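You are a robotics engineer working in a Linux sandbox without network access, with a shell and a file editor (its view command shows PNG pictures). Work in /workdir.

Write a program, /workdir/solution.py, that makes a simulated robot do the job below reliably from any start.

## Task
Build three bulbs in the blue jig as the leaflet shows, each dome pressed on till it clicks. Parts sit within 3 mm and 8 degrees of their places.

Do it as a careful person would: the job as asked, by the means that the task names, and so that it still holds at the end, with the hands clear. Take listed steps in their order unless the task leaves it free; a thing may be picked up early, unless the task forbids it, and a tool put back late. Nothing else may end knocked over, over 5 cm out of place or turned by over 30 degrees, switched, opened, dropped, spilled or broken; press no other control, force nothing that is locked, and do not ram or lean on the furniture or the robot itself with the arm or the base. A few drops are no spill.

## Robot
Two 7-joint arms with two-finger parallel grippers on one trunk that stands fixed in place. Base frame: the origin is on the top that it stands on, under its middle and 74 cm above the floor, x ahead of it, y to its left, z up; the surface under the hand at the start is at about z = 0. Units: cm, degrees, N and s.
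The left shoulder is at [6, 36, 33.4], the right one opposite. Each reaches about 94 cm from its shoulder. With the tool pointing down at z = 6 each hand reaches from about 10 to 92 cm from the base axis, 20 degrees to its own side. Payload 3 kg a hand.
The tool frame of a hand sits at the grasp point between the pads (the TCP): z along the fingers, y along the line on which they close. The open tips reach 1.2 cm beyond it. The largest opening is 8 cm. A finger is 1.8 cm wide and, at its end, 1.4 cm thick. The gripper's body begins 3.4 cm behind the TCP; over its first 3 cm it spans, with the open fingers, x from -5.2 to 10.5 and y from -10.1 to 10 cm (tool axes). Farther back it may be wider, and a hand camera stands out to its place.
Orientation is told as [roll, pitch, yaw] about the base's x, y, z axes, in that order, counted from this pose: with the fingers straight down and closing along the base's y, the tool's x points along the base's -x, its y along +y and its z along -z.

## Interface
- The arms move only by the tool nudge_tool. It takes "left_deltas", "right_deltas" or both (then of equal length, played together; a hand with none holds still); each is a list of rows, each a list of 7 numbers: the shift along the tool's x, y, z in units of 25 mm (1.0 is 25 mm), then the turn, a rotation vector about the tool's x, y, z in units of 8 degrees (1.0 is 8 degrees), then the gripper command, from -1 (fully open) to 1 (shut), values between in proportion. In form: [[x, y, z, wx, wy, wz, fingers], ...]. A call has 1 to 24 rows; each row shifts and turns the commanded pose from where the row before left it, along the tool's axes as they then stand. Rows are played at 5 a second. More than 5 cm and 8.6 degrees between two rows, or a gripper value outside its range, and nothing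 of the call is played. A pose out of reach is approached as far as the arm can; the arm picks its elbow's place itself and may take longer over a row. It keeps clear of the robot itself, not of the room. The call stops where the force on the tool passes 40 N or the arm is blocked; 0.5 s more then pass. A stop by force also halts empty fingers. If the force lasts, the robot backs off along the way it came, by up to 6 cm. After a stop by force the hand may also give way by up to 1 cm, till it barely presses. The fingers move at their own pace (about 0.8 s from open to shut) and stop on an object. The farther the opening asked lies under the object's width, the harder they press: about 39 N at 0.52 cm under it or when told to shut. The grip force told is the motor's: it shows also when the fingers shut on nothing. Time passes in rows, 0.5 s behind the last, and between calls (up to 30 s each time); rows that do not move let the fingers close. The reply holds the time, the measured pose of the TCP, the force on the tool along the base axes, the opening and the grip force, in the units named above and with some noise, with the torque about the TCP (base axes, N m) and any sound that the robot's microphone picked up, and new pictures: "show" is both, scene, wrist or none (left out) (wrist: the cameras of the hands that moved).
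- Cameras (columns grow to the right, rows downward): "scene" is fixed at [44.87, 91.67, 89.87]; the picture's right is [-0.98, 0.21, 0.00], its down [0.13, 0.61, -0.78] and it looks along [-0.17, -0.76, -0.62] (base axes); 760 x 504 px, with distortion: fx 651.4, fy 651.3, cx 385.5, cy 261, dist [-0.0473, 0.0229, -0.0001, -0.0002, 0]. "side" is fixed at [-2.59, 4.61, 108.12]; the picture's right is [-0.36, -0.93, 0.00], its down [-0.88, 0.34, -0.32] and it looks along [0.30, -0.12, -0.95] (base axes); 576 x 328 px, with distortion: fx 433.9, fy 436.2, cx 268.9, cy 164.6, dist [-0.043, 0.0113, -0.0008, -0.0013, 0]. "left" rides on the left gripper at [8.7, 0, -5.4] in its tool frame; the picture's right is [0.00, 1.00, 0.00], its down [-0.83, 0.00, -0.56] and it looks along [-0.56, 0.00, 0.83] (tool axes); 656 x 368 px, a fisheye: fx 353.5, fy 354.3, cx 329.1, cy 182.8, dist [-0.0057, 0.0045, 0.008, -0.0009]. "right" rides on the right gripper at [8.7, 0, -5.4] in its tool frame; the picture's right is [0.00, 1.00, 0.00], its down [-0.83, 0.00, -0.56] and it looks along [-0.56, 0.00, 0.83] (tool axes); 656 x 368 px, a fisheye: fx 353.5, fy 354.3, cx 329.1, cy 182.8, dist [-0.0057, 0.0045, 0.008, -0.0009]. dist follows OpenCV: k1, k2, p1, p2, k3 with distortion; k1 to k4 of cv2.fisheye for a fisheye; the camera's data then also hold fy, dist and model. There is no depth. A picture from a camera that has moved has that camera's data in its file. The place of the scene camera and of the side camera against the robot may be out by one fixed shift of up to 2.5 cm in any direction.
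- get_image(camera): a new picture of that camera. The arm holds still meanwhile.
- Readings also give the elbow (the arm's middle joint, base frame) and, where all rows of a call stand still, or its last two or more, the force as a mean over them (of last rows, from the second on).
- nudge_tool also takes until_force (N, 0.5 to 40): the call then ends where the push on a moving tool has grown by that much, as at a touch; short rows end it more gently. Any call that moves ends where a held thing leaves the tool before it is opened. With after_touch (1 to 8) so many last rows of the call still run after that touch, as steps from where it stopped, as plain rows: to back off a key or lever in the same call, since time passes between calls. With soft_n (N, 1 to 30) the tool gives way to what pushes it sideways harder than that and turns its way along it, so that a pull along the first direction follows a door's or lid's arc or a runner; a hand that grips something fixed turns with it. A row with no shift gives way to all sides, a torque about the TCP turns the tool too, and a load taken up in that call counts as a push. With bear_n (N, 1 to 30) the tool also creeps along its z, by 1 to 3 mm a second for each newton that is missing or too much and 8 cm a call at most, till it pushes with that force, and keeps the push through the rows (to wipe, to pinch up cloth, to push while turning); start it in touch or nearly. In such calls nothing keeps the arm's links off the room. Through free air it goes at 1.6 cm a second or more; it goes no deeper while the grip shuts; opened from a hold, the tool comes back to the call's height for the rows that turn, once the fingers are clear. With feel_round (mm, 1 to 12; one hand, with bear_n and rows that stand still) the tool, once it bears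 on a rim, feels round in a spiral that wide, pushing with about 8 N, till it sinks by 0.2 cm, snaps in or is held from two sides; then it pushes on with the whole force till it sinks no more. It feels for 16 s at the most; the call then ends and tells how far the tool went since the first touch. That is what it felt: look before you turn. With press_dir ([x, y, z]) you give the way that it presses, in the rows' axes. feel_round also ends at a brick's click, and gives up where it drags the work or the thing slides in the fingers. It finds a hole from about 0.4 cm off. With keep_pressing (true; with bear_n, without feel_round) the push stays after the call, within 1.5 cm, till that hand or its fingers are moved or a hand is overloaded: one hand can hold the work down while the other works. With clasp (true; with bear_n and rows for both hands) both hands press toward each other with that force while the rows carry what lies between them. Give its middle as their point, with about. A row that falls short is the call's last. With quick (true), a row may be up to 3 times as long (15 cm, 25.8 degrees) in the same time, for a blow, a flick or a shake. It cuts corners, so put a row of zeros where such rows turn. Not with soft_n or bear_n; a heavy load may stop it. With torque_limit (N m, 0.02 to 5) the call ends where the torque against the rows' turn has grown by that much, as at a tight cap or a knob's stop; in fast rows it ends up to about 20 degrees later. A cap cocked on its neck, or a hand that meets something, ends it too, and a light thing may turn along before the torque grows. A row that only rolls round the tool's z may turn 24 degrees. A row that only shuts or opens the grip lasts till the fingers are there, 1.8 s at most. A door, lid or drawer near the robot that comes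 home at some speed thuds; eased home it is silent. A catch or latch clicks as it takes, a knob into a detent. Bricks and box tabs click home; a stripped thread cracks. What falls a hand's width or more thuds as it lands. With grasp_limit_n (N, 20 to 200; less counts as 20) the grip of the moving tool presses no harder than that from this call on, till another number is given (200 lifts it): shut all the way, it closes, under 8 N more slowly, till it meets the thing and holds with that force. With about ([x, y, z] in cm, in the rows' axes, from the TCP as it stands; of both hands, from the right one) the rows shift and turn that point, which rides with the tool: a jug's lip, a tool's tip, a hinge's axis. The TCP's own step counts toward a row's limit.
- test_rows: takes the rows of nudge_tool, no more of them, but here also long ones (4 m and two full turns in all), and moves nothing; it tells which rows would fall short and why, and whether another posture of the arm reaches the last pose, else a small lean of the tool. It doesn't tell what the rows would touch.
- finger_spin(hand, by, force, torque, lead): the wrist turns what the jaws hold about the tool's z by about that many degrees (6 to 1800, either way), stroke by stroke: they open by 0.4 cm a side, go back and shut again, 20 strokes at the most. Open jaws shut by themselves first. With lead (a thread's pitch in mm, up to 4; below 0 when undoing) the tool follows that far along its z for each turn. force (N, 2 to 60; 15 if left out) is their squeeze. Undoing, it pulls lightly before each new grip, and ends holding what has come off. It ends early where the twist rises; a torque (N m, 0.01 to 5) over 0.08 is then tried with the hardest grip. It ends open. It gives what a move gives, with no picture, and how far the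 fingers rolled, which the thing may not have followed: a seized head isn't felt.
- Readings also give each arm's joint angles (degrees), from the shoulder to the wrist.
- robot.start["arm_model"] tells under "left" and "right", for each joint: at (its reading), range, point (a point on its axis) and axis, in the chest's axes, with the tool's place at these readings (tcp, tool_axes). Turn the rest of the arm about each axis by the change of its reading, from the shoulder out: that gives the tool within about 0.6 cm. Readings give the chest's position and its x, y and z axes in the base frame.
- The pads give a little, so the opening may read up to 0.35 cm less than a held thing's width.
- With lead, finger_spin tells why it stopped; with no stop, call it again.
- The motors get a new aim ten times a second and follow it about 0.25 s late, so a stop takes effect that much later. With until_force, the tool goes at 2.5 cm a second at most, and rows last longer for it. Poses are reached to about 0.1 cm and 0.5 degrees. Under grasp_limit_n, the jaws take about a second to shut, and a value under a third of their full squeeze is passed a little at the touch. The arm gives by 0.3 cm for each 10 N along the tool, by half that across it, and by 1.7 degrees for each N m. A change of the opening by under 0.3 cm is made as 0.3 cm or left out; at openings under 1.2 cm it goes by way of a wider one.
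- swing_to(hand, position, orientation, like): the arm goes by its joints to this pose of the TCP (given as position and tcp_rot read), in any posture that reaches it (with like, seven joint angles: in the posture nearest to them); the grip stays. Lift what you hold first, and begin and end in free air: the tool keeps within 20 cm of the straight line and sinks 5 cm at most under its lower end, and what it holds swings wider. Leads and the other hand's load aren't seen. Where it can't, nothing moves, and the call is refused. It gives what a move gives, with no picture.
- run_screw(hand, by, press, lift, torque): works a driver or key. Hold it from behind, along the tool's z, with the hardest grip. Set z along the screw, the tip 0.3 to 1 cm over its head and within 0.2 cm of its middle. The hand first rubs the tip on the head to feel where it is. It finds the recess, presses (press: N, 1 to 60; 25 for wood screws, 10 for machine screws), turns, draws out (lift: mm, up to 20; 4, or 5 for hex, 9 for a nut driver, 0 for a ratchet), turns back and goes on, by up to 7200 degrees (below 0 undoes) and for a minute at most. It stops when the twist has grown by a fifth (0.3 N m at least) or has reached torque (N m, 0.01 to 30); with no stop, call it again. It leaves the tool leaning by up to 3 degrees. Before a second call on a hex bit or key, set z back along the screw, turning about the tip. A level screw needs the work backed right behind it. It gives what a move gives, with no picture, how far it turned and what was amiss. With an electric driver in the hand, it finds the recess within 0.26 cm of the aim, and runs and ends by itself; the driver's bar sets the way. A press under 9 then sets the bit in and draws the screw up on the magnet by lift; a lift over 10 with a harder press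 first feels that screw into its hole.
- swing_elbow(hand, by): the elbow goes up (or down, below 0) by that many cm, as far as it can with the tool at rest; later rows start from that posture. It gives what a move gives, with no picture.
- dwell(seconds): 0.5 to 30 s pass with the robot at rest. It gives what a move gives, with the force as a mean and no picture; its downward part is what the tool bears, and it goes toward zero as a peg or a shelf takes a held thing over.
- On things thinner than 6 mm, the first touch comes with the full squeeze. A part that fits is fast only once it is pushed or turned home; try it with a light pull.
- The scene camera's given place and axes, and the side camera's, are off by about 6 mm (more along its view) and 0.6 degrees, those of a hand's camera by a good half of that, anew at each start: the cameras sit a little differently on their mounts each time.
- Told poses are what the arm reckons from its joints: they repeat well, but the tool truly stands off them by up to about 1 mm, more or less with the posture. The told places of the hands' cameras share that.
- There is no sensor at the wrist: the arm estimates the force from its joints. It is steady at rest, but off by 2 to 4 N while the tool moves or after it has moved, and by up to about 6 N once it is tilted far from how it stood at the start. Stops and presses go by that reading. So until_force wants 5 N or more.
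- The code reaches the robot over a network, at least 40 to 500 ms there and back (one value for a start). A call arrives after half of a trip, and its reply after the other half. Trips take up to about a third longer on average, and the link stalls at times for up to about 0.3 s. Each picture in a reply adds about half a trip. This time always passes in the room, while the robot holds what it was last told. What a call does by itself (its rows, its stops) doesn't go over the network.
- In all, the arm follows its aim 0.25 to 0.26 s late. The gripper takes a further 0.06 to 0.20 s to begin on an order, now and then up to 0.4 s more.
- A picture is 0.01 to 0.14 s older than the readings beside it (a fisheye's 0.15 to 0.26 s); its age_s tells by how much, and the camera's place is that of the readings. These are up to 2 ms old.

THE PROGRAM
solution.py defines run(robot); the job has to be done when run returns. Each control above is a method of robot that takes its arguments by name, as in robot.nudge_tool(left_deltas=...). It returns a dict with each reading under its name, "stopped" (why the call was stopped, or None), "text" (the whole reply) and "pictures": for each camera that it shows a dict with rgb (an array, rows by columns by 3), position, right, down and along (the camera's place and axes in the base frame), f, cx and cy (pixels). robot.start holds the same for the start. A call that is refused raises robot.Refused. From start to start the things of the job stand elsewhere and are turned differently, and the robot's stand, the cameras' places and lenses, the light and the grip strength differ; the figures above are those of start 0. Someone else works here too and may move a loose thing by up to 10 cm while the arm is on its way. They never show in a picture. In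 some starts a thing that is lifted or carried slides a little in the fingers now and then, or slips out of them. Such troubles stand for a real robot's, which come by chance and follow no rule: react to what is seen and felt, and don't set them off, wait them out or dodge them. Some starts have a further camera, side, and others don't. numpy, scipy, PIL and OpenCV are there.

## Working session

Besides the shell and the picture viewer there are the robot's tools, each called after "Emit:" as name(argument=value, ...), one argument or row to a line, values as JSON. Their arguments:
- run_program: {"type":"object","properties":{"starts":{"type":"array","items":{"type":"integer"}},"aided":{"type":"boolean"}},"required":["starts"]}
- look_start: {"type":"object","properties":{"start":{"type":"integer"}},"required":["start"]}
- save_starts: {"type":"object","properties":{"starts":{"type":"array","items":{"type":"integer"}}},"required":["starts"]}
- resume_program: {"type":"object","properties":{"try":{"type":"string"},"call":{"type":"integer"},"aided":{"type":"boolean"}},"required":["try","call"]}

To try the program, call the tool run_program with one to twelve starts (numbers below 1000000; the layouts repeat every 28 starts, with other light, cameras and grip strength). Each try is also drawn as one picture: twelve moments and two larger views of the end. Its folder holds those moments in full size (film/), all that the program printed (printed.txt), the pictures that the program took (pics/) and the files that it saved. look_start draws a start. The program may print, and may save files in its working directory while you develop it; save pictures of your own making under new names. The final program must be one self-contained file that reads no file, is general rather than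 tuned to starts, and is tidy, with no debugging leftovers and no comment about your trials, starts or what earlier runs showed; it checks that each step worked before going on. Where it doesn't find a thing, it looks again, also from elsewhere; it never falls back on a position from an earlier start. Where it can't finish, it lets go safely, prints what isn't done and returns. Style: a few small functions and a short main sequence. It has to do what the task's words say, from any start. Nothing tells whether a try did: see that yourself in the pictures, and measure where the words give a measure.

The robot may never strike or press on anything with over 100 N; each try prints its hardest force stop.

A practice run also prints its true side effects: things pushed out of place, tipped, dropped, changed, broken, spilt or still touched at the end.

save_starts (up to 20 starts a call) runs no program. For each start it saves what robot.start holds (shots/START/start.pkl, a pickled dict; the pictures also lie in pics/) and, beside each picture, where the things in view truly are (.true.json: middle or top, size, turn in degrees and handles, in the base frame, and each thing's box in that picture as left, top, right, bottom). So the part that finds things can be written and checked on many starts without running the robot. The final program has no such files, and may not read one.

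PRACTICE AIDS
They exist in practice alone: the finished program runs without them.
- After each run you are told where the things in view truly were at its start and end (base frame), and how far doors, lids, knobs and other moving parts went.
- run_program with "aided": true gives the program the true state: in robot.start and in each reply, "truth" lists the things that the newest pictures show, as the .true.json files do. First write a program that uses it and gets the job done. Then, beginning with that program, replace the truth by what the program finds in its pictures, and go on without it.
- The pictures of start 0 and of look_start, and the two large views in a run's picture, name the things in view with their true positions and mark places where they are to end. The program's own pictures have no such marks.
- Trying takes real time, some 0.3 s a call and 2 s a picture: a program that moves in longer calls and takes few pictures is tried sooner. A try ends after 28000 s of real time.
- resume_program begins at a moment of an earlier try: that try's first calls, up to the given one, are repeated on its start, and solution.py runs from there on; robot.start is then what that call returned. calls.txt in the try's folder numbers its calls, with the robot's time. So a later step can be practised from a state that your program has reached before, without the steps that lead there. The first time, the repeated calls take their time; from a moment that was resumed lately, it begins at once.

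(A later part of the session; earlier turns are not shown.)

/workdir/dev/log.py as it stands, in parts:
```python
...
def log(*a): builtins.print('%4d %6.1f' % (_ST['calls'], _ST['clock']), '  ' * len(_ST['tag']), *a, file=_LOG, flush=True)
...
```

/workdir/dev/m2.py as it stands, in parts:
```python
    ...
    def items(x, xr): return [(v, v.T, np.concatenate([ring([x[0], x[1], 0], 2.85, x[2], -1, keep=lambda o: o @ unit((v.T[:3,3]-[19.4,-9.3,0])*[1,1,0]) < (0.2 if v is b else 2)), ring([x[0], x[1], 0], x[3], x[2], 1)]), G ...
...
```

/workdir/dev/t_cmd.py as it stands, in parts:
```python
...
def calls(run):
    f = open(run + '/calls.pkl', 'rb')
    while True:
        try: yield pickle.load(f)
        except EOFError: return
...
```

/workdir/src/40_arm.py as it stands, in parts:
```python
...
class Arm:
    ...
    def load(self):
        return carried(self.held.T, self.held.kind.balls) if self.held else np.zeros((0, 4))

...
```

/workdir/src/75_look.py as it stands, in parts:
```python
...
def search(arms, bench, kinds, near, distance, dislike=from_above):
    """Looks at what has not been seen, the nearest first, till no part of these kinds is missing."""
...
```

```bash
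cd /workdir; for s in 193 196 209 213; do echo == $s; grep -vE " pic | SEAT | HELD |pocket_turn|calibrate|fit_mount|find_jig" runs/031_start$s/log.txt | cut -c1-170 | head -48; done
```

```text
== 193
  62  101.7  search   [body driver plate dome] [ 29.25 -13.     0.  ] 36
  62  101.7  inspect   <body [42.6   6.33 -0.02] yaw0 tilt0.0 m0.88 d46>
  65  110.0  pick  <plan left <body [42.5   6.34 -0.07] yaw-44 tilt0.0 m0.95 d21> cost7.7 sockNone goal[41.48 27.    1.  ] g[ -0. -35.  -0.]>
  70  118.5    REFIT body True moved [ 0.03 -0.03  0.03] err [-0.06 -0.08 -0.05] tilt 0.0/0 yaw -44/-44.0
  76  132.3  set_down  <plan left <body [42.54  6.32 -0.05] yaw-44 tilt0.0 m0.95 d21> cost7.7 sockNone goal[41.48 27.    1.  ] g[ -0. -35.  -0.]>
  81  139.3    ! row 8  F by as much  [47.8  26.96  3.04] w 5.66 foot 0.94
  83  142.3  inspect   <body [41.48 27.    1.  ] yaw0 tilt72.5 m0.95 dinf>
  86  144.4  pick  <plan left <body [41.41 26.95  1.01] yaw-1 tilt73.2 m0.77 d23> cost11.3 sockNone goal[48.2  27.    7.51] g[-146.    0.  106.]>
  90  151.8    REFIT body True moved [-0.07 -0.01 -0.09] err [-0.11 -0.08 -0.2 ] tilt 73.3/74 yaw -0/0.0
  94  160.7  REFUSED swing_to left from T[42.68 26.9  10.29][-54.2   0.1 171.3] [ -69.5   12.    75.5  157.3 -141.5   20.5  -39. ] to [47.46 27.   19.65] [ -22.66  -11.2 
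  96  166.9  set_down  <plan left <body [41.33 26.94  0.92] yaw-0 tilt73.3 m0.77 d23> cost11.3 sockNone goal[48.2  27.    7.51] g[-146.    0.  106.]>
 101  176.5    ! row 8  F by as much  [48.3  27.08  6.25] w 2.11 foot 7.38
 103  180.1  NOTE flipped
 103  180.1  ===== body [2, 3, 3, 3]
 103  180.1  inspect   <driver [13.48 -7.57  0.  ] yaw22 tilt0.0 m0.88 d43>
 106  188.0  pick  <plan left <driver [13.69 -8.36  0.  ] yaw-154 tilt0.0 m0.92 d22> cost4.2 sockNone goal[42.25 -1.    0.  ] g[  0.   0. -15.]>
 110  194.8    REFIT driver True moved [-0.    0.06  0.  ] err [-0.11 -0.01  0.  ] tilt 0.0/0 yaw -158/-159.0
 116  206.8  set_down  <plan left <driver [13.69 -8.31  0.  ] yaw-158 tilt0.0 m0.92 d22> cost4.2 sockNone goal[42.25 -1.    0.  ] g[  0.   0. -15.]>
 121  212.9    ! row 8  F by as much  [42.26 -1.01  3.69] w 0.78 foot -0.07
 123  215.5  inspect   <body [28.21  7.78  0.59] yaw0 tilt0.0 m0.53 d47>
 126  219.4  pick  <plan right <body [28.01  7.91  0.52] yaw-4 tilt0.0 m0.92 d21> cost1.6 sock0 goal[29.24 -4.2   1.2 ] g[  0.  -0. 120.]>
 133  234.8    REFIT body True moved [ 0.14  0.06 -0.03] err [ 0.06  0.07 -0.11] tilt 0.0/0 yaw -4/-3.0
 138  243.2  insert  <plan right <body [28.16  7.97  0.49] yaw-4 tilt0.0 m0.92 d21> cost1.6 sock0 goal[29.24 -4.2   1.2 ] g[  0.  -0. 120.]>
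 143  249.4    ! row 11 : F by as mu  [29.21 -4.2   7.46] w 5.62 foot 1.10
 145  251.7  check  <plan right <body [29.24 -4.2   1.2 ] yaw-90 tilt0.0 m0.92 d21> cost1.6 sock0 goal[29.23 -4.19  1.2 ] g[  0.  -0. 120.]>
 148  254.8  inspect   <body [27.69 21.74  0.57] yaw0 tilt0.0 m0.80 d42>
 151  259.6  pick  <plan right <body [27.76 21.83  0.53] yaw-75 tilt0.0 m0.90 d21> cost3.8 sock1 goal[ 29.25 -13.     1.2 ] g[  0.   0. 150.]>
 155  265.6    REFIT body True moved [-0.    0.01 -0.06] err [ 0.06  0.04 -0.13] tilt 0.0/0 yaw -75/-75.0
 161  275.6  insert  <plan right <body [27.76 21.84  0.47] yaw-75 tilt0.0 m0.90 d21> cost3.8 sock1 goal[ 29.25 -13.     1.2 ] g[  0.   0. 150.]>
 166  281.6    ! row 11 : F by as mu  [ 29.33 -12.92   7.48] w 5.66 foot 1.15
 168  283.7  check  <plan right <body [ 29.25 -13.     1.2 ] yaw-90 tilt0.0 m0.90 d21> cost3.8 sock1 goal[ 29.24 -12.97   1.2 ] g[  0.   0. 150.]>
 171  286.8  inspect   <dome [ 40.96 -15.29   0.  ] yaw-0 tilt0.0 m1.00 d42>
 174  289.5  inspect   <dome [ 16.18 -21.52   0.  ] yaw-0 tilt0.0 m1.00 d43>
 179  296.8  inspect   <dome [43.61 26.99 -0.02] yaw0 tilt0.0 m0.66 d33>
 183  303.3  pick  <plan left <body [44.11 27.34  6.79] yaw120 tilt180.0 m1.00 d16> cost20.9 sockNone goal[46.25 22.    2.85] g[   0. -125.   -0.]>
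 190  325.3    REFIT body True moved [-0.15 -0.06 -0.  ] err [-0.04 -0.02 -0.01] tilt 180.0/180 yaw 120/-11.0
 194  332.3  REFUSED swing_to left from T[43.93 27.34 10.69][ 28.8  49.8 -55.1] [ 16.4  24.7   9.7 125.9 -30.8  82.4 -13.5] to [46.25 23.05 29.41] [ 126.77   46.67 -103.8
 197  339.1  set_down  <plan left <body [43.96 27.28  6.79] yaw120 tilt180.0 m1.00 d16> cost20.9 sockNone goal[46.25 22.    2.85] g[   0. -125.   -0.]>
 204  350.8  inspect   <body [46.25 22.    2.85] yaw90 tilt90.0 m1.00 dinf>
 208  358.3  pick  <plan left <body [46.5  22.23  0.78] yaw85 tilt71.8 m0.79 d23> cost6.2 sockNone goal[46.25 27.    0.  ] g[-76.   0. 163.]>
 212  366.3    REFIT body True moved [-0.01  0.05 -0.02] err [-0.07 -0.03 -0.09] tilt 70.2/72 yaw 86/-157.0
 217  378.3  set_down  <plan left <body [46.49 22.28  0.76] yaw86 tilt70.2 m0.79 d23> cost6.2 sockNone goal[46.25 27.    0.  ] g[-76.   0. 163.]>
 222  383.6    ! row 8  F by as much  [46.28 26.99  6.62] w 5.66 foot -0.07
 224  385.5  inspect   <body [46.25 27.    0.  ] yaw180 tilt0.0 m0.79 dinf>
 227  388.8  pick  <plan left <body [46.42 27.02 -0.08] yaw150 tilt0.0 m0.95 d21> cost1.1 sock2 goal[ 29.26 -21.8    1.2 ] g[  -0.   -0. -150.]>
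 231  394.5    REFIT body True moved [-0.    0.    0.03] err [-0.08 -0.08 -0.05] tilt 0.0/0 yaw 150/-30.0
 238  406.0  insert  <plan left <body [46.42 27.02 -0.05] yaw150 tilt0.0 m0.95 d21> cost1.1 sock2 goal[ 29.26 -21.8    1.2 ] g[  -0.   -0. -150.]>
 243  412.1    ! row 11  F by as muc  [ 29.19 -21.84   7.51] w 5.66 foot 1.22
== 196
  62  112.2  search   [body driver plate dome] [ 29.22 -12.99   0.  ] 36
  65  123.2  inspect   <body [48.97  8.48 -0.04] yaw0 tilt0.0 m0.96 d43>
  69  130.0  pick  <plan left <body [48.79  8.66 -0.09] yaw33 tilt0.0 m0.94 d21> cost5.2 sockNone goal[41.46 13.01  1.  ] g[ -0. -35.  -0.]>
  74  138.0    REFIT body True moved [0.03 0.06 0.04] err [ 0.11  0.02 -0.05] tilt 0.0/0 yaw 33/-147.0
  80  150.7  set_down  <plan left <body [48.81  8.72 -0.05] yaw33 tilt0.0 m0.94 d21> cost5.2 sockNone goal[41.46 13.01  1.  ] g[ -0. -35.  -0.]>
  85  158.6    ! row 8  F by as much  [47.56 13.07  2.97] w 5.64 foot 0.89
  87  162.2  inspect   <body [41.46 13.01  1.  ] yaw0 tilt72.5 m0.94 dinf>
  90  164.8  pick  <plan left <body [41.4  12.93  1.01] yaw0 tilt73.2 m0.75 d23> cost9.1 sockNone goal[48.18 13.01  7.51] g[150.   0. -99.]>
  94  172.5    REFIT body True moved [-0.03  0.01 -0.12] err [ 0.12 -0.07 -0.24] tilt 73.2/74 yaw -0/-179.0
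  98  182.2  REFUSED swing_to left from T[42.64 12.9  10.32][  61.6    0.1 -168.9] [  40.8    8.2   -8.   149.7 -121.6   23.2  -29. ] to [47.44 13.01 18.72] [ 115.33   28
 100  188.2  set_down  <plan left <body [41.37 12.93  0.88] yaw-0 tilt73.2 m0.75 d23> cost9.1 sockNone goal[48.18 13.01  7.51] g[150.   0. -99.]>
 105  198.3    ! row 8  F by as much  [48.03 13.15  6.13] w 2.11 foot 7.34
 107  202.2  NOTE flipped
 107  202.2  ===== body [2, 3, 3, 3]
 107  202.2  inspect   <body [19.49 -9.3  -0.03] yaw0 tilt0.0 m0.94 d42>
 111  211.3  pick  <plan left <body [19.54 -9.38 -0.06] yaw38 tilt0.0 m0.93 d21> cost0.6 sock0 goal[29.25 -4.19  1.2 ] g[  -0.    0. -135.]>
 115  217.4    REFIT body True moved [-0.04 -0.07  0.01] err [ 0.1  -0.15 -0.05] tilt 0.0/0 yaw 38/-141.0
 120  226.1  insert  <plan left <body [19.5  -9.45 -0.05] yaw38 tilt0.0 m0.93 d21> cost0.6 sock0 goal[29.25 -4.19  1.2 ] g[  -0.    0. -135.]>
 125  231.7    ! row 5  F by as much  [29.38 -4.42  9.14] w 5.64 foot 2.81
 131  239.6    ! row 11  F by as muc  [29.4  -4.39  7.5 ] w 5.64 foot 1.15
 133  242.1  check  <plan left <body [29.25 -4.19  1.2 ] yaw-90 tilt0.0 m0.93 d21> cost0.6 sock0 goal[29.34 -4.31  1.2 ] g[  -0.    0. -135.]>
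 136  245.6  inspect   <body [22.24 26.44  0.56] yaw0 tilt0.0 m1.00 d41>
 139  251.2  pick  <plan right <body [22.31 26.61  0.55] yaw54 tilt0.0 m0.99 d21> cost3.8 sock1 goal[ 29.22 -12.99   1.2 ] g[  7.  17. -45.]>
 147  270.3    REFIT body True moved [-0.08  0.11 -0.04] err [ 0.03  0.02 -0.09] tilt 0.0/0 yaw 54/54.0
 153  283.6  insert  <plan right <body [22.23 26.72  0.51] yaw54 tilt0.0 m0.99 d21> cost3.8 sock1 goal[ 29.22 -12.99   1.2 ] g[  7.  17. -45.]>
 158  290.3    ! row 11 : F by as mu  [ 29.29 -12.95   7.64] w 5.66 foot 1.14
 160  292.9  check  <plan right <body [ 29.22 -12.99   1.2 ] yaw-90 tilt0.0 m0.99 d21> cost3.8 sock1 goal[ 29.21 -12.99   1.2 ] g[  7.  17. -45.]>
 163  295.8  search   [body] [ 29.22 -12.99   0.  ] 36 
 178  319.5  inspect   <body [43.72 13.63  6.8 ] yaw120 tilt179.8 m1.00 d31>
 181  337.4  pick  <plan right <body [43.65 13.63  6.8 ] yaw120 tilt180.0 m1.00 d16> cost20.3 sockNone goal[41.89 15.51  2.85] g[166.  -0. -69.]>
 186  358.6    REFIT body True moved [0. 0. 0.] err [0.05 0.03 0.  ] tilt 180.0/180 yaw 120/165.0
 193  372.9  set_down  <plan right <body [43.65 13.63  6.8 ] yaw120 tilt180.0 m1.00 d16> cost20.3 sockNone goal[41.89 15.51  2.85] g[166.  -0. -69.]>
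 198  381.9    ! row 8   F by as muc  [42.73 15.14  2.73] w 2.12 foot 2.43
 200  385.3  inspect   <body [41.89 15.51  2.85] yaw-30 tilt90.0 m1.00 dinf>
 203  391.1  pick  <plan left <body [41.62 15.81  0.86] yaw-30 tilt71.6 m0.79 d23> cost7.8 sockNone goal[46.22 13.01  0.  ] g[ -0. -40.   0.]>
 211  410.3    REFIT body True moved [ 0.04 -0.07 -0.01] err [ 0.16 -0.1  -0.12] tilt 72.3/72 yaw -30/-103.0
 217  425.9  set_down  <plan left <body [41.67 15.74  0.85] yaw-30 tilt72.3 m0.79 d23> cost7.8 sockNone goal[46.22 13.01  0.  ] g[ -0. -40.   0.]>
 222  432.3    ! row 7  F by as much  [46.24 12.97  6.79] w 5.66 foot 0.17
 224  435.0  inspect   <body [46.22 13.01  0.  ] yaw-90 tilt0.0 m0.79 dinf>
 229  445.0  pick  <plan left <body [46.38 13.14 -0.07] yaw-135 tilt0.0 m0.95 d21> cost1.0 sock2 goal[ 29.19 -21.79   1.2 ] g[ 0.  0. 30.]>
 233  451.3    REFIT body True moved [-0.02 -0.04 -0.01] err [ 0.06 -0.1  -0.08] tilt 0.0/0 yaw -135/-135.0
 239  463.0  insert  <plan left <body [46.36 13.1  -0.08] yaw-135 tilt0.0 m0.95 d21> cost1.0 sock2 goal[ 29.19 -21.79   1.2 ] g[ 0.  0. 30.]>
 244  469.7    ! row 11  F by as muc  [ 29.3  -21.87   7.54] w 5.64 foot 1.14
 246  472.1  check  <plan left <body [ 29.19 -21.79   1.2 ] yaw-90 tilt0.0 m0.95 d21> cost1.0 sock2 goal[ 29.3  -21.93   1.2 ] g[ 0.  0. 30.]>
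 252  484.1  real 393.9923138618469 cpu 60.999254546
== 209
  62  116.1  search   [body driver plate dome] [ 29.23 -37.99   0.  ] 36
  62  116.1  inspect   <body [ 37.   -16.8    0.98] yaw-2 tilt72.5 m0.75 d45>
  65  125.7  pick  <plan left <body [ 36.89 -16.81   0.85] yaw-2 tilt72.1 m0.78 d23> cost9.8 sockNone goal[47.21  0.32  7.51] g[-145.    0.  107.]>
  72  141.8    REFIT body True moved [ 0.01 -0.12 -0.06] err [ 0.04 -0.12 -0.16] tilt 72.0/72 yaw -2/61.0
  74  147.8    ! row 9  the force on the tool passed its limit a  [ 38.28 -16.88   1.56] w 4.99 
  74  147.8    STUCK something is in the way to the body
  74  147.8  NOTE flipfail
  74  147.8  recover  
  75  150.0    search   [body driver plate dome] [ 38.28 -16.88   1.56] 36
  75  150.0  ===== body [3, 3, 3, 3]
  75  150.0  inspect   <dome [ 20.   -42.73   0.  ] yaw-0 tilt0.0 m1.00 d42>
  80  165.7  pick  <plan right <dome [ 19.98 -42.64   0.01] yaw-0 tilt0.0 m1.00 d22> cost14.2 sockNone goal[46.23  2.01  0.  ] g[ 19. -11. 119.]>
  85  179.2    REFIT dome True moved [-0.15 -0.07 -0.01] err [-0.08 -0.01 -0.05] tilt 0.0/0 yaw -0/40.0
  90  190.5  REFUSED swing_to right from T[ 30.73 -46.09  17.92][ -8.1 -16.   96.7] [ -17.    -9.8  -22.2  155.9 -157.2  -27.1   23.7] to [46.23  2.01  8.78] [ 55.95  23.
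  90  190.5  REFUSED swing_to right from T[ 30.73 -46.09  17.92][ -8.1 -16.   96.7] [ -17.    -9.8  -22.2  155.9 -157.2  -27.1   23.7] to [ 52.28 -21.63  17.56] [ 19.48  
  92  194.8  REFUSED swing_to right from T[ 52.31 -21.69  17.63][ -4.8 -32.   63.4] [ 15.5   7.  -13.4 145.9 -82.5 -12.3  23.2] to [46.23  2.01  8.78] [ 55.95  23.57 -11.
  94  198.9  set_down  <plan right <dome [ 19.82 -42.71  -0.  ] yaw-0 tilt0.0 m1.00 d22> cost14.2 sockNone goal[46.23  2.01  0.  ] g[ 19. -11. 119.]>
  99  207.0    ! row 8   F by as muc  [46.38  1.92  1.97] w 5.52 foot -0.05
 101  210.3  inspect   <driver [ 45.08 -12.45   0.  ] yaw97 tilt0.0 m0.93 d24>
 104  216.2  pick  <plan left <driver [ 45.13 -12.52   0.  ] yaw95 tilt0.0 m0.95 d22> cost9.6 sockNone goal[ 12.23 -11.99   0.  ] g[ -0.  -0. -90.]>
 111  235.2    REFIT driver True moved [-0.   -0.09  0.  ] err [ 0.03 -0.11  0.  ] tilt 0.0/0 yaw 96/96.0
 117  247.7  set_down  <plan left <driver [ 45.13 -12.61   0.  ] yaw96 tilt0.0 m0.95 d22> cost9.6 sockNone goal[ 12.23 -11.99   0.  ] g[ -0.  -0. -90.]>
 122  254.9    ! row 7  F by as much  [ 12.25 -12.     3.72] w 1.49 foot -0.00
 124  257.8  inspect   <body [ 16.72 -25.81  -0.03] yaw0 tilt0.0 m0.88 d44>
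 128  264.0    STUCK the body is gone
 128  264.0  recover  
 129  266.4    search   [body driver plate dome] [ 20.81 -24.96  11.74] 36
 135  281.3  inspect   <body [23.05 -4.82  0.57] yaw0 tilt0.0 m0.75 d32>
 138  287.2  pick  <plan left <body [23.02 -4.66  0.45] yaw28 tilt0.0 m0.94 d21> cost2.5 sock0 goal[ 29.19 -29.19   1.2 ] g[   0.    0. -120.]>
 145  305.3    REFIT body True moved [ 0.02 -0.14  0.09] err [ 0.05 -0.1  -0.06] tilt 0.0/0 yaw 28/-153.0
 151  317.6  insert  <plan left <body [23.05 -4.8   0.54] yaw28 tilt0.0 m0.94 d21> cost2.5 sock0 goal[ 29.19 -29.19   1.2 ] g[   0.    0. -120.]>
 156  324.7    ! row 11  F by as muc  [ 29.26 -29.22   7.49] w 5.61 foot 1.19
 158  327.4  check  <plan left <body [ 29.19 -29.19   1.2 ] yaw-90 tilt0.0 m0.94 d21> cost2.5 sock0 goal[ 29.21 -29.24   1.2 ] g[   0.    0. -120.]>
 162  331.9  inspect   <body [ 11.89 -14.96   0.93] yaw-69 tilt71.9 m0.81 d39>
 165  345.5  pick  <plan left <body [ 11.91 -14.96   0.76] yaw-70 tilt72.0 m0.71 d23> cost20.7 sockNone goal[12.56 15.04  0.76] g[ -0. -72.  -0.]>
 169  360.8    REFIT body True moved [ 0.03 -0.12  0.05] err [ 0.07 -0.21 -0.12] tilt 71.7/72 yaw -69/179.0
 173  369.8  REFUSED swing_to left from T[ 12.51 -16.52  10.1 ][ -0.1  -0.1 -69.5] [ 66.3  20.3  15.7 131.4 -11.1  29.3  21.3] to [13.73 13.7  13.66] [ -24.9    10.34  10
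 174  373.3  REFUSED swing_to left from T[ 19.31 -12.39  15.  ][-31.5  -6.9 -51.7] [ 19.9  15.8  60.2 143.8  72.8   0.5 -49.9] to [13.73 13.7  13.66] [ -24.9    10.34  10
 177  379.5  set_down  <plan left <body [ 11.94 -15.08   0.81] yaw-69 tilt71.7 m0.71 d23> cost20.7 sockNone goal[12.56 15.04  0.76] g[ -0. -72.  -0.]>
 184  391.7  inspect   <body [ 36.81 -16.71   0.97] yaw-1 tilt72.5 m0.66 d28>
 189  405.9  pick  <plan right <body [ 36.94 -16.92   0.84] yaw-2 tilt71.8 m0.75 d23> cost16.9 sockNone goal[ 43.98 -63.81   0.84] g[ -0. -72.  -0.]>
 196  426.9    REFIT body True moved [ 0.02  0.19 -0.04] err [ 0.09  0.04 -0.12] tilt 71.7/72 yaw -2/61.0
 202  440.8  set_down  <plan right <body [ 36.96 -16.73   0.81] yaw-2 tilt71.7 m0.75 d23> cost16.9 sockNone goal[ 43.98 -63.81   0.84] g[ -0. -72.  -0.]>
 207  449.5    ! row 8   F by as muc  [ 44.75 -65.18   1.39] w 2.11 foot 0.81
 209  452.7  inspect   <body [ 43.98 -63.81   0.84] yaw-62 tilt71.8 m0.75 dinf>
 212  457.9  pick  <plan right <body [ 44.09 -63.99   0.85] yaw-60 tilt71.9 m0.78 d23> cost10.1 sockNone goal[ 46.23 -67.99   0.  ] g[  0. -33.   0.]>
 216  463.9    REFIT body True moved [-0.02 -0.   -0.  ] err [-0.01 -0.1  -0.14] tilt 72.8/72 yaw -60/3.0
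 222  478.3  set_down  <plan right <body [ 44.06 -63.99   0.85] yaw-60 tilt72.8 m0.78 d23> cost10.1 sockNone goal[ 46.23 -67.99   0.  ] g[  0. -33.   0.]>
== 213
  63  117.1  search   [body driver plate dome] [ 29.18 -13.02   0.  ] 36
  63  117.1  inspect   <body [35.05 27.84  0.99] yaw100 tilt72.7 m0.74 d42>
  66  127.7  pick  <plan left <body [35.02 27.94  0.81] yaw100 tilt72.1 m0.75 d23> cost11.1 sockNone goal[47.87 30.01  7.51] g[-145.    0.  107.]>
  70  133.8    REFIT body True moved [ 0.02 -0.01 -0.08] err [ 0.18 -0.08 -0.23] tilt 72.1/73 yaw 100/26.0
  72  139.8    ! row 9  the force on the tool passed its limit a  [34.82 29.25  1.58] w 5.05 
  72  139.8    STUCK something is in the way to the body
  72  139.8  NOTE flipfail
  72  139.8  recover  
  73  141.9    search   [body driver plate dome] [34.82 29.25  1.58] 36
  73  141.9  ===== body [3, 3, 3, 3]
  73  141.9  inspect   <body [38.89 -2.3  -0.03] yaw0 tilt0.0 m0.91 d44>
  76  147.0  pick  <plan left <body [38.94 -2.34 -0.08] yaw48 tilt0.0 m0.94 d21> cost0.7 sock1 goal[ 29.18 -13.02   1.2 ] g[  -0.   -0. -150.]>
  80  153.3    REFIT body True moved [ 0.03 -0.06 -0.02] err [ 0.17 -0.1  -0.09] tilt 0.0/0 yaw 48/-133.0
  86  163.5  insert  <plan left <body [38.97 -2.4  -0.09] yaw48 tilt0.0 m0.94 d21> cost0.7 sock1 goal[ 29.18 -13.02   1.2 ] g[  -0.   -0. -150.]>
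  91  170.4    ! row 11  F by as muc  [ 29.27 -13.1    7.5 ] w 5.65 foot 1.12
  93  173.0  check  <plan left <body [ 29.18 -13.02   1.2 ] yaw-90 tilt0.0 m0.94 d21> cost0.7 sock1 goal[ 29.37 -13.1    1.2 ] g[  -0.   -0. -150.]>
  96  176.5  inspect   <body [12.81 -1.13 -0.03] yaw0 tilt0.0 m0.88 d45>
  99  181.4  pick  <plan right <body [12.91 -1.21 -0.06] yaw63 tilt0.0 m0.95 d21> cost3.7 sock0 goal[29.21 -4.22  1.2 ] g[  7.  17. -45.]>
 106  197.8    REFIT body True moved [-0.18  0.07 -0.04] err [-0.06 -0.04 -0.1 ] tilt 0.0/0 yaw 63/-117.0
 112  209.2  insert  <plan right <body [12.74 -1.14 -0.1 ] yaw63 tilt0.0 m0.95 d21> cost3.7 sock0 goal[29.21 -4.22  1.2 ] g[  7.  17. -45.]>
 117  216.2    ! row 11 : F by as mu  [29.22 -4.16  7.62] w 5.65 foot 1.05
 119  218.9  check  <plan right <body [29.21 -4.22  1.2 ] yaw-90 tilt0.0 m0.95 d21> cost3.7 sock0 goal[29.17 -4.21  1.2 ] g[  7.  17. -45.]>
 122  221.8  inspect   <body [35.04 27.93  0.73] yaw100 tilt72.1 m0.75 d23>
 125  227.4  pick  <plan left <body [34.82 27.98  0.88] yaw100 tilt72.3 m0.76 d23> cost11.2 sockNone goal[46.18 20.98  0.  ] g[-90.   0. 156.]>
 133  247.7    REFIT body True moved [ 0.49 -0.03 -0.07] err [ 0.34 -0.09 -0.14] tilt 72.0/73 yaw 102/26.0
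 138  258.4  REFUSED swing_to left from T[37.66 34.38 18.5 ][ -1.1 -17.4 -72.8] [  18.3   -4.3  -28.9  147.9 -156.8  -27.5   76. ] to [46.18 20.98 14.15] [ 28.26  22.11  
 138  258.4  REFUSED swing_to left from T[37.66 34.38 18.5 ][ -1.1 -17.4 -72.8] [  18.3   -4.3  -28.9  147.9 -156.8  -27.5   76. ] to [59.26 25.06 18.  ] [  23.28    8.91
 142  265.8  set_down  <plan left <body [35.32 27.95  0.81] yaw102 tilt72.0 m0.76 d23> cost11.2 sockNone goal[46.18 20.98  0.  ] g[-90.   0. 156.]>
 147  272.3    ! row 8  F by as much  [46.06 21.09  6.49] w 5.69 foot -0.08
 149  274.8  inspect   <body [46.18 20.98  0.  ] yaw90 tilt0.0 m0.76 dinf>
 152  279.0  pick  <plan left <body [45.82 20.88 -0.06] yaw44 tilt0.0 m0.96 d21> cost1.1 sock2 goal[ 29.15 -21.82   1.2 ] g[0. 0. 0.]>
 156  284.9    REFIT body True moved [ 0.03  0.03 -0.04] err [ 0.15  0.01 -0.11] tilt 0.0/0 yaw 44/43.0
 163  297.9  insert  <plan left <body [45.85 20.91 -0.11] yaw44 tilt0.0 m0.96 d21> cost1.1 sock2 goal[ 29.15 -21.82   1.2 ] g[0. 0. 0.]>
 168  305.0    ! row 11  F by as muc  [ 29.28 -22.16   7.51] w 5.64 foot 1.16
 170  307.7  check  <plan left <body [ 29.15 -21.82   1.2 ] yaw-90 tilt0.0 m0.96 d21> cost1.1 sock2 goal[ 29.34 -21.88   1.2 ] g[0. 0. 0.]>
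 178  320.4    STUCK the body doesn't sit right
 178  320.4  recover  
 180  323.8    ! row 5  the held thing left the tool; the comman  [ 29.34 -21.86  13.24] w 3.1 foot 6.87
 180  323.8    put_aside left 
 181  325.8      STUCK the left arm was stopped on its way
 181  325.8    STUCK the left arm was stopped on its way
 181  325.8  recover  
 182  327.6    search   [body driver plate dome] [32.17 -3.01 19.04] 36
 185  331.5  inspect   <body [ 29.41 -21.96   1.12] yaw0 tilt0.0 m0.96 d42>
 188  336.6  pick  <plan left <body [ 29.38 -21.85   1.13] yaw84 tilt0.0 m0.88 d21> cost0.6 sock2 goal[ 29.15 -21.82   1.2 ] g[ -0.   0. 180.]>
 193  344.9    REFIT body True moved [ 0.02 -0.09  0.01] err [ 0.2  -0.14 -0.06] tilt 0.0/0 yaw 84/-97.0
 198  352.0  insert  <plan left <body [ 29.4  -21.94   1.14] yaw84 tilt0.0 m0.88 d21> cost0.6 sock2 goal[ 29.15 -21.82   1.2 ] g[ -0.   0. 180.]>
 203  358.7    ! row 11  F by as muc  [ 29.27 -21.88   8.17] w 5.65 foot 1.14
```

```bash
cd /workdir && grep -E "fit_mount|SEAT|HELD|pocket_turn|insert|check" runs/031_start196/log.txt | cut -c1-190; echo; grep -E "fit_mount|SEAT|HELD|pocket_turn|insert|check" runs/031_start213/log.txt | cut -c1-190; cat src/78_close.py
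```

```text
  26   47.8    fit_mount = [T[0.44 0.23 0.29][-0.1  0.2 -0. ] T[ 29.28 -13.1   -0.  ][ -0.   -0.  -90.6] 0.89] 
  40   73.1    fit_mount = [T[ 0.45 -0.03  0.4 ][-0.3 -0.   0.1] T[ 29.22 -12.99   0.01][ -0.   -0.  -90.2] 0.89] 
  69  130.0    pocket_turn = 33.00 
  82  151.9    HELD body m0.82 w5.64 prior err [0.02 0.06 0.01] err [-0.23  0.01 -0.04] tilt 71.6/73 yaw 0/-179.0
 102  189.4    HELD body m0.45 w2.11 prior err [-0.1   0.    0.24] err [ 0.28 -0.09  0.  ] tilt 161.3/158 yaw -1/-180.0
 111  211.3    pocket_turn = 38.00 
 120  226.1  insert  <plan left <body [19.5  -9.45 -0.05] yaw38 tilt0.0 m0.93 d21> cost0.6 sock0 goal[29.25 -4.19  1.2 ] g[  -0.    0. -135.]>
 122  227.4    HELD body m0.82 w5.64 prior err [-0.18 -0.01  0.06] err [-0.19 -0.02  0.04] tilt 0.9/1 yaw 90/-85.0
 122  227.4    SEAT shift [ 0.07 -0.16 -0.1 ] err [-0.2  -0.01  0.1 ] REL [-0.    0.01  0.06]
 128  234.1    HELD body m0.82 w5.64 prior err [-0.13  0.02  0.03] err [-0.14  0.01  0.05] tilt 0.3/1 yaw 90/-85.0
 128  234.1    SEAT shift [ 0.09 -0.12 -0.11] err [-0.18  0.02  0.11] REL [-0.04  0.01  0.07]
 133  242.1  check  <plan left <body [29.25 -4.19  1.2 ] yaw-90 tilt0.0 m0.93 d21> cost0.6 sock0 goal[29.34 -4.31  1.2 ] g[  -0.    0. -135.]>
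 136  245.6    pocket_turn = 4.00 
 139  251.2    pocket_turn = 54.00 
 153  283.6  insert  <plan right <body [22.23 26.72  0.51] yaw54 tilt0.0 m0.99 d21> cost3.8 sock1 goal[ 29.22 -12.99   1.2 ] g[  7.  17. -45.]>
 155  284.8    HELD body m0.88 w5.66 prior err [-0.05 -0.01  0.06] err [ 0.02 -0.01  0.05] tilt 0.7/0 yaw 90/90.0
 155  284.8    SEAT shift [-0.02 -0.    0.  ] err [-0.01  0.   -0.01] REL [-0.03  0.01 -0.06]
 160  292.9  check  <plan right <body [ 29.22 -12.99   1.2 ] yaw-90 tilt0.0 m0.99 d21> cost3.8 sock1 goal[ 29.21 -12.99   1.2 ] g[  7.  17. -45.]>
 163  295.8    pocket_turn = 0.00 
 195  374.1    HELD body m0.62 w2.12 prior err [ 0.01 -0.01  0.01] err [-0.09  0.03  0.21] tilt 88.6/90 yaw -34/-120.0
 219  427.2    HELD body m0.41 w5.66 prior err [-0.21  0.08  0.01] err [-0.21  0.08  0.01] tilt 0.4/1 yaw -90/-135.0
 229  445.0    pocket_turn = -45.00 
 239  463.0  insert  <plan left <body [46.36 13.1  -0.08] yaw-135 tilt0.0 m0.95 d21> cost1.0 sock2 goal[ 29.19 -21.79   1.2 ] g[ 0.  0. 30.]>
 241  464.2    HELD body m0.85 w5.64 prior err [-0.12  0.06  0.02] err [-0.19  0.01  0.06] tilt 0.2/0 yaw -90/-85.0
 241  464.2    SEAT shift [ 0.11 -0.14 -0.02] err [-0.16  0.03  0.02] REL [ 0.03  0.02 -0.05]
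 246  472.1  check  <plan left <body [ 29.19 -21.79   1.2 ] yaw-90 tilt0.0 m0.95 d21> cost1.0 sock2 goal[ 29.3  -21.93   1.2 ] g[ 0.  0. 30.]>
 249  475.9    pocket_turn = 4.00 

  26   48.5    fit_mount = [T[-0.08  0.12 -0.24][-0.1  0.   0.1] T[ 29.38 -13.08  -0.01][ -0.1  -0.  -89.9] 0.89] 
  41   76.4    fit_mount = [T[-0.12  0.22 -0.62][-0.4  0.   0.3] T[ 29.18 -13.02  -0.01][ -0.   -0.  -90.2] 0.91] 
  76  147.0    pocket_turn = 48.00 
  86  163.5  insert  <plan left <body [38.97 -2.4  -0.09] yaw48 tilt0.0 m0.94 d21> cost0.7 sock1 goal[ 29.18 -13.02   1.2 ] g[  -0.   -0. -150.]>
  88  164.8    HELD body m0.90 w5.65 prior err [-0.13  0.03  0.02] err [-0.24  0.12  0.02] tilt 0.5/0 yaw 90/-91.0
  88  164.8    SEAT shift [ 0.19 -0.08 -0.02] err [-0.17  0.09  0.02] REL [ 0.07 -0.02  0.01]
  93  173.0  check  <plan left <body [ 29.18 -13.02   1.2 ] yaw-90 tilt0.0 m0.94 d21> cost0.7 sock1 goal[ 29.37 -13.1    1.2 ] g[  -0.   -0. -150.]>
  96  176.5    pocket_turn = -1.00 
  99  181.4    pocket_turn = 63.00 
 112  209.2  insert  <plan right <body [12.74 -1.14 -0.1 ] yaw63 tilt0.0 m0.95 d21> cost3.7 sock0 goal[29.21 -4.22  1.2 ] g[  7.  17. -45.]>
 114  210.5    HELD body m0.76 w5.65 prior err [-0.04 -0.04  0.16] err [-0.05 -0.02  0.19] tilt 0.5/0 yaw 90/-91.0
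 114  210.5    SEAT shift [-0.04  0.01 -0.04] err [0.01 0.01 0.04] REL [ 0.07  0.03 -0.15]
 119  218.9  check  <plan right <body [29.21 -4.22  1.2 ] yaw-90 tilt0.0 m0.95 d21> cost3.7 sock0 goal[29.17 -4.21  1.2 ] g[  7.  17. -45.]>
 122  221.8    pocket_turn = 0.00 
 144  267.0    HELD body m0.91 w5.69 prior err [-0.03  0.16  0.17] err [-0.1   0.32  0.08] tilt 0.3/3 yaw 90/44.0
 152  279.0    pocket_turn = -46.00 
 163  297.9  insert  <plan left <body [45.85 20.91 -0.11] yaw44 tilt0.0 m0.96 d21> cost1.1 sock2 goal[ 29.15 -21.82   1.2 ] g[0. 0. 0.]>
 165  299.2    HELD body m0.90 w5.64 prior err [-0.29 -0.01  0.11] err [-0.08  0.17  0.06] tilt 1.4/1 yaw -90/-95.0
 165  299.2    SEAT shift [ 0.19 -0.06  0.06] err [-0.08  0.14 -0.06] REL [-0.   -0.03 -0.12]
 170  307.7  check  <plan left <body [ 29.15 -21.82   1.2 ] yaw-90 tilt0.0 m0.96 d21> cost1.1 sock2 goal[ 29.34 -21.88   1.2 ] g[0. 0. 0.]>
 173  311.4    pocket_turn = -5.00 
 188  336.6    pocket_turn = 84.00 
 198  352.0  insert  <plan left <body [ 29.4  -21.94   1.14] yaw84 tilt0.0 m0.88 d21> cost0.6 sock2 goal[ 29.15 -21.82   1.2 ] g[ -0.   0. 180.]>
 200  353.3    HELD body m0.84 w5.65 prior err [-0.15 -0.04 -0.62] err [-0.16  0.15  0.07] tilt 1.3/1 yaw 90/-91.0
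 200  353.3    SEAT shift [ 0.23 -0.06  0.02] err [-0.08  0.18 -0.02] REL [ 0.08  0.03 -0.1 ]
 205  361.0  check  <plan left <body [ 29.15 -21.82   1.2 ] yaw-90 tilt0.0 m0.88 d21> cost0.6 sock2 goal[ 29.38 -21.88   1.2 ] g[ -0.   0. 180.]>
 208  364.8    pocket_turn = -1.00 
# ---------------------------------------------------------------- measuring at close range

def hide_nearer(view, bench, point, but=()):
    for part in sum(bench.bulbs, bench.parts):
        if part not in but and np.linalg.norm(part.middle - view.eye) < np.linalg.norm(point - view.eye):
            view.hide(part.hull)


def refit(view, bench, part):
    """Looks for the part where it was last seen. Whether it is there, as far as the picture can tell."""
    hide_nearer(view, bench, part.middle, [part])
    if view.shows(view.project(part.hull)).mean() < 0.6:
        return True
    if part.kind is DRIVER:
        new = fit_driver(view, part.T, (-4, 0, 4))
    else:
        new = fit_white_part(view, part.kind, part.T)
    if new is None or new.match < (0.8 if part.kind is DRIVER else 0.55):
        return False
    part.T = new.T
    return True


def fit_held_white_part(view, tool, held, width):
    """A dome gives a little in the grip, and any part may have slid down."""
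    def shape(eye):
        edges = held.kind.edges(eye)
        x, y, _ = apply(T, edges[:, 0]).T
        return edges[(x > 0) | (np.abs(y) < width / 2 + 0.1)]

    squash = min((width + 0.15) / DOME.width, 1) if held.kind is DOME else 1
    to_camera = inv(view.T) @ tool @ np.diag([1, squash, 1, 1])
    spread, best = [0.3, 0.1, 0.3, 1, 0.01 if held.kind is DOME else 5, 0.01], (held.T, 0)
    for slide in np.arange(0, 1.7 if held.kind is BODY else 1, 0.4):
        T = shifted(held.T, -slide * tool[2, :3])
        x, match, _ = fit_edges([(view, view.grey, shape)], lambda x: [to_camera @ twist(x) @ T],
                                spread, (14, 9, 5, 3, 2))
        if match > best[1] + 0.05:
            best = twist(x) @ T, match
    return best


def fit_held_driver(view, tool, held):
    """The picture can't tell how far off the driver is; on the line of sight, the likeliest place is taken."""
    pinch = pose([0, 0, 0.9])
    fits = []
    for angle in range(-24, 25, 3):
        swung = pinch @ pose(rotation=turn(Y, angle)) @ inv(pinch)
        match, T, pixel = match_driver(view, [tool @ swung @ held.T], 0.8, 22)
        fits.append((match - 0.01 * (angle != 0) - 0.001 * abs(angle), T, pixel))
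    match, T, pixel = max(fits, key=lambda fit: fit[0])
    if T is None:
        return held.T, 0
    T, eye, sight = inv(tool) @ T, apply(inv(tool), view.eye), view.rays(pixel) @ tool[:3, :3]
    middle, weights = apply(T, DRIVER.middle), sight / np.array([0.13, 0.13, 0.07]) ** 2
    return shifted(T, eye + sight * ((middle - eye) @ weights) / (sight @ weights) - middle), match


def measure_held(arm, view):
    """Finds how the part really sits between the fingers."""
    if not arm.holds:
        raise Stuck(f'the {arm.held.kind.name} has slipped out of the fingers')
    if arm.held.kind is DRIVER:
        T, match = fit_held_driver(view, arm.tool, arm.held)
    else:
        T, match = fit_held_white_part(view, arm.tool, arm.held, arm.width)
    arm.held.match = match
    if match > (0.75 if arm.held.kind is DRIVER else 0.45):
        arm.held.T = T


def measure_seat(view, bench, socket, kind):
    """How far the socket, or the rim of the body in it, is from where it was thought to be."""
    bulb = bench.bulbs[socket]
    hide_nearer(view, bench, bench.seat(BODY, socket)[:3, 3], bulb)
    if bulb:
        old, point = bulb[0].T, BODY.height * Z
        new, match, _ = fit_pose(view, body_edges, old, [0.3, 0.3, 0.3, 0.5, 0.5, 0.01], (9, 5, 3, 2), BODY.height)
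    else:
        old, point = bench.jig, [(socket - 1) * PITCH, 0, 3.1]
        new, match = fit_jig(view, old, [0.3, 0.3, 0.15, 0.3, 0.3, 1], (9, 5, 3, 2))
    expected, seen = apply(old, point), apply(new, point)
    if kind is DRIVER:      # like the driver itself, the rim is placed by its known height
        seen = view.on_level(view.project(seen), expected[2])
    return (seen - expected) * (match > 0.4)
```

```bash
cd /workdir && cat > /tmp/t3.py <<'EOF'
import glob,pickle,re,collections,numpy as np
meas=[];by=[];dy=[];rel=[]
for d in sorted(glob.glob('/workdir/runs/02[2-9]_start*')):
    try: L=open(d+'/log.txt').read().split('\n')
    except: continue
    chk=False
    for l in L:
        if 'check  <plan' in l and '<body' in l: chk=True
        elif 'inspect' in l or 'pick' in l: chk=False
        m=re.search(r'pocket_turn = (-?[\d.]+)',l)
        if m and chk: meas.append(abs(float(m[1]))); chk=False
    f=open(d+'/calls.pkl','rb'); last={}
    while True:
        try: c,a,r=pickle.load(f)
        except Exception: break
        tr=r.get('truth'); tr=tr['things'] if isinstance(tr,dict) else tr
        if c=='get_image':
          for t in tr or []:
            c_=t['centre']
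            if abs(c_[2]-4.6)<.2 and 'body' in t['name'] and min(abs(c_[0]-29.2),abs(c_[0]-24.2))<.3: last['b',round(c_[1]/2)]=t['yaw']
            if abs(c_[2]-5.5)<.2 and 'driver' in t['name'] and min(abs(c_[0]-29.2),abs(c_[0]-24.2))<.3: last['d',round(c_[1]/2)]=t['yaw']
    for (k,y),v in last.items():
        e=(v+90+90)%180-90
        (by if k=='b' else dy).append(abs(e))
        if k=='d' and ('b',y) in last: rel.append(abs(e-((last['b',y]+180)%180-90)))
for n,v in (('measured',meas),('body',by),('driver',dy),('rel',rel)): print(n,sorted(collections.Counter(np.round(v).astype(int).tolist()).items()))
EOF
python3 /tmp/t3.py; grep -n "def pocket_turn" -A26 src/60_find.py
```

```text
measured [(0, 103), (1, 82), (2, 12), (3, 5), (4, 6), (5, 4), (6, 3), (8, 1)]
body [(0, 131), (1, 94), (2, 9), (3, 4), (4, 5), (5, 3)]
driver [(0, 83), (1, 80), (2, 20), (3, 2), (4, 5), (5, 2)]
rel [(0, 148), (1, 32), (2, 2), (3, 1)]
132:def pocket_turn(view, T):
133-    """How far the pocket in a body at T is turned from its x axis, or None: its walls show as straight lines."""
134-    yaws, across, score = np.arange(-90, 90, 1.0), np.linspace(-0.3, 0.3, 13), 0
135-    for quarter, (out, half) in enumerate([(0.95, 0.55), (0.6, 0.9)] * 2):
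136-        wall = grid(out + across, np.linspace(-half, half, 17), [3.65]).reshape(len(across), -1, 3)
137-        points = np.einsum('yij,anj->yani', turn(Z, yaws + 90 * quarter), wall)
138-        profile = sample(np.log(view.grey), view.project(apply(T, points))).mean(2)
139-        score = score + half * (np.abs(np.diff(profile)) ** 1.5).sum(1)
140-    score = ndimage.gaussian_filter1d(score, 2, mode='wrap')
141-    best = yaws[score.argmax()]
142-    return best if score[np.abs(wrap(yaws - best, 180)) > 25].max() < 0.75 * score.max() else None
143-
144-
145-def match_driver(view, poses, reach, fineness):
146-    """Draws the driver at each pose and slides it over the picture: the best score, pose and pixel of its middle."""
147-    point = apply(poses[0], DRIVER.middle)
148-    colours = np.dstack([ramp(view.green, 0, 0.14), ramp(view.yellow, 0.02, 0.24)])
149-    patch, pixels, to_patch = view.patch(colours, point, 4.4 + 2 * reach, fineness)
150-    shown = view.shows(pixels).astype(np.float32)
151-    patch *= shown[..., None]
152-    rim = int(reach * fineness)
153-    n = len(patch) - 2 * rim
154-    blur = 0.9 * fineness / view.scale(point) + 0.3
155-    best = 0.0, None, None
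156-    for T in poses:
157-        drawing = np.zeros((3 * n, 3 * n, 2), np.float32)
158-        for corners, colour in driver_blocks(apply(inv(T), view.eye)):
```

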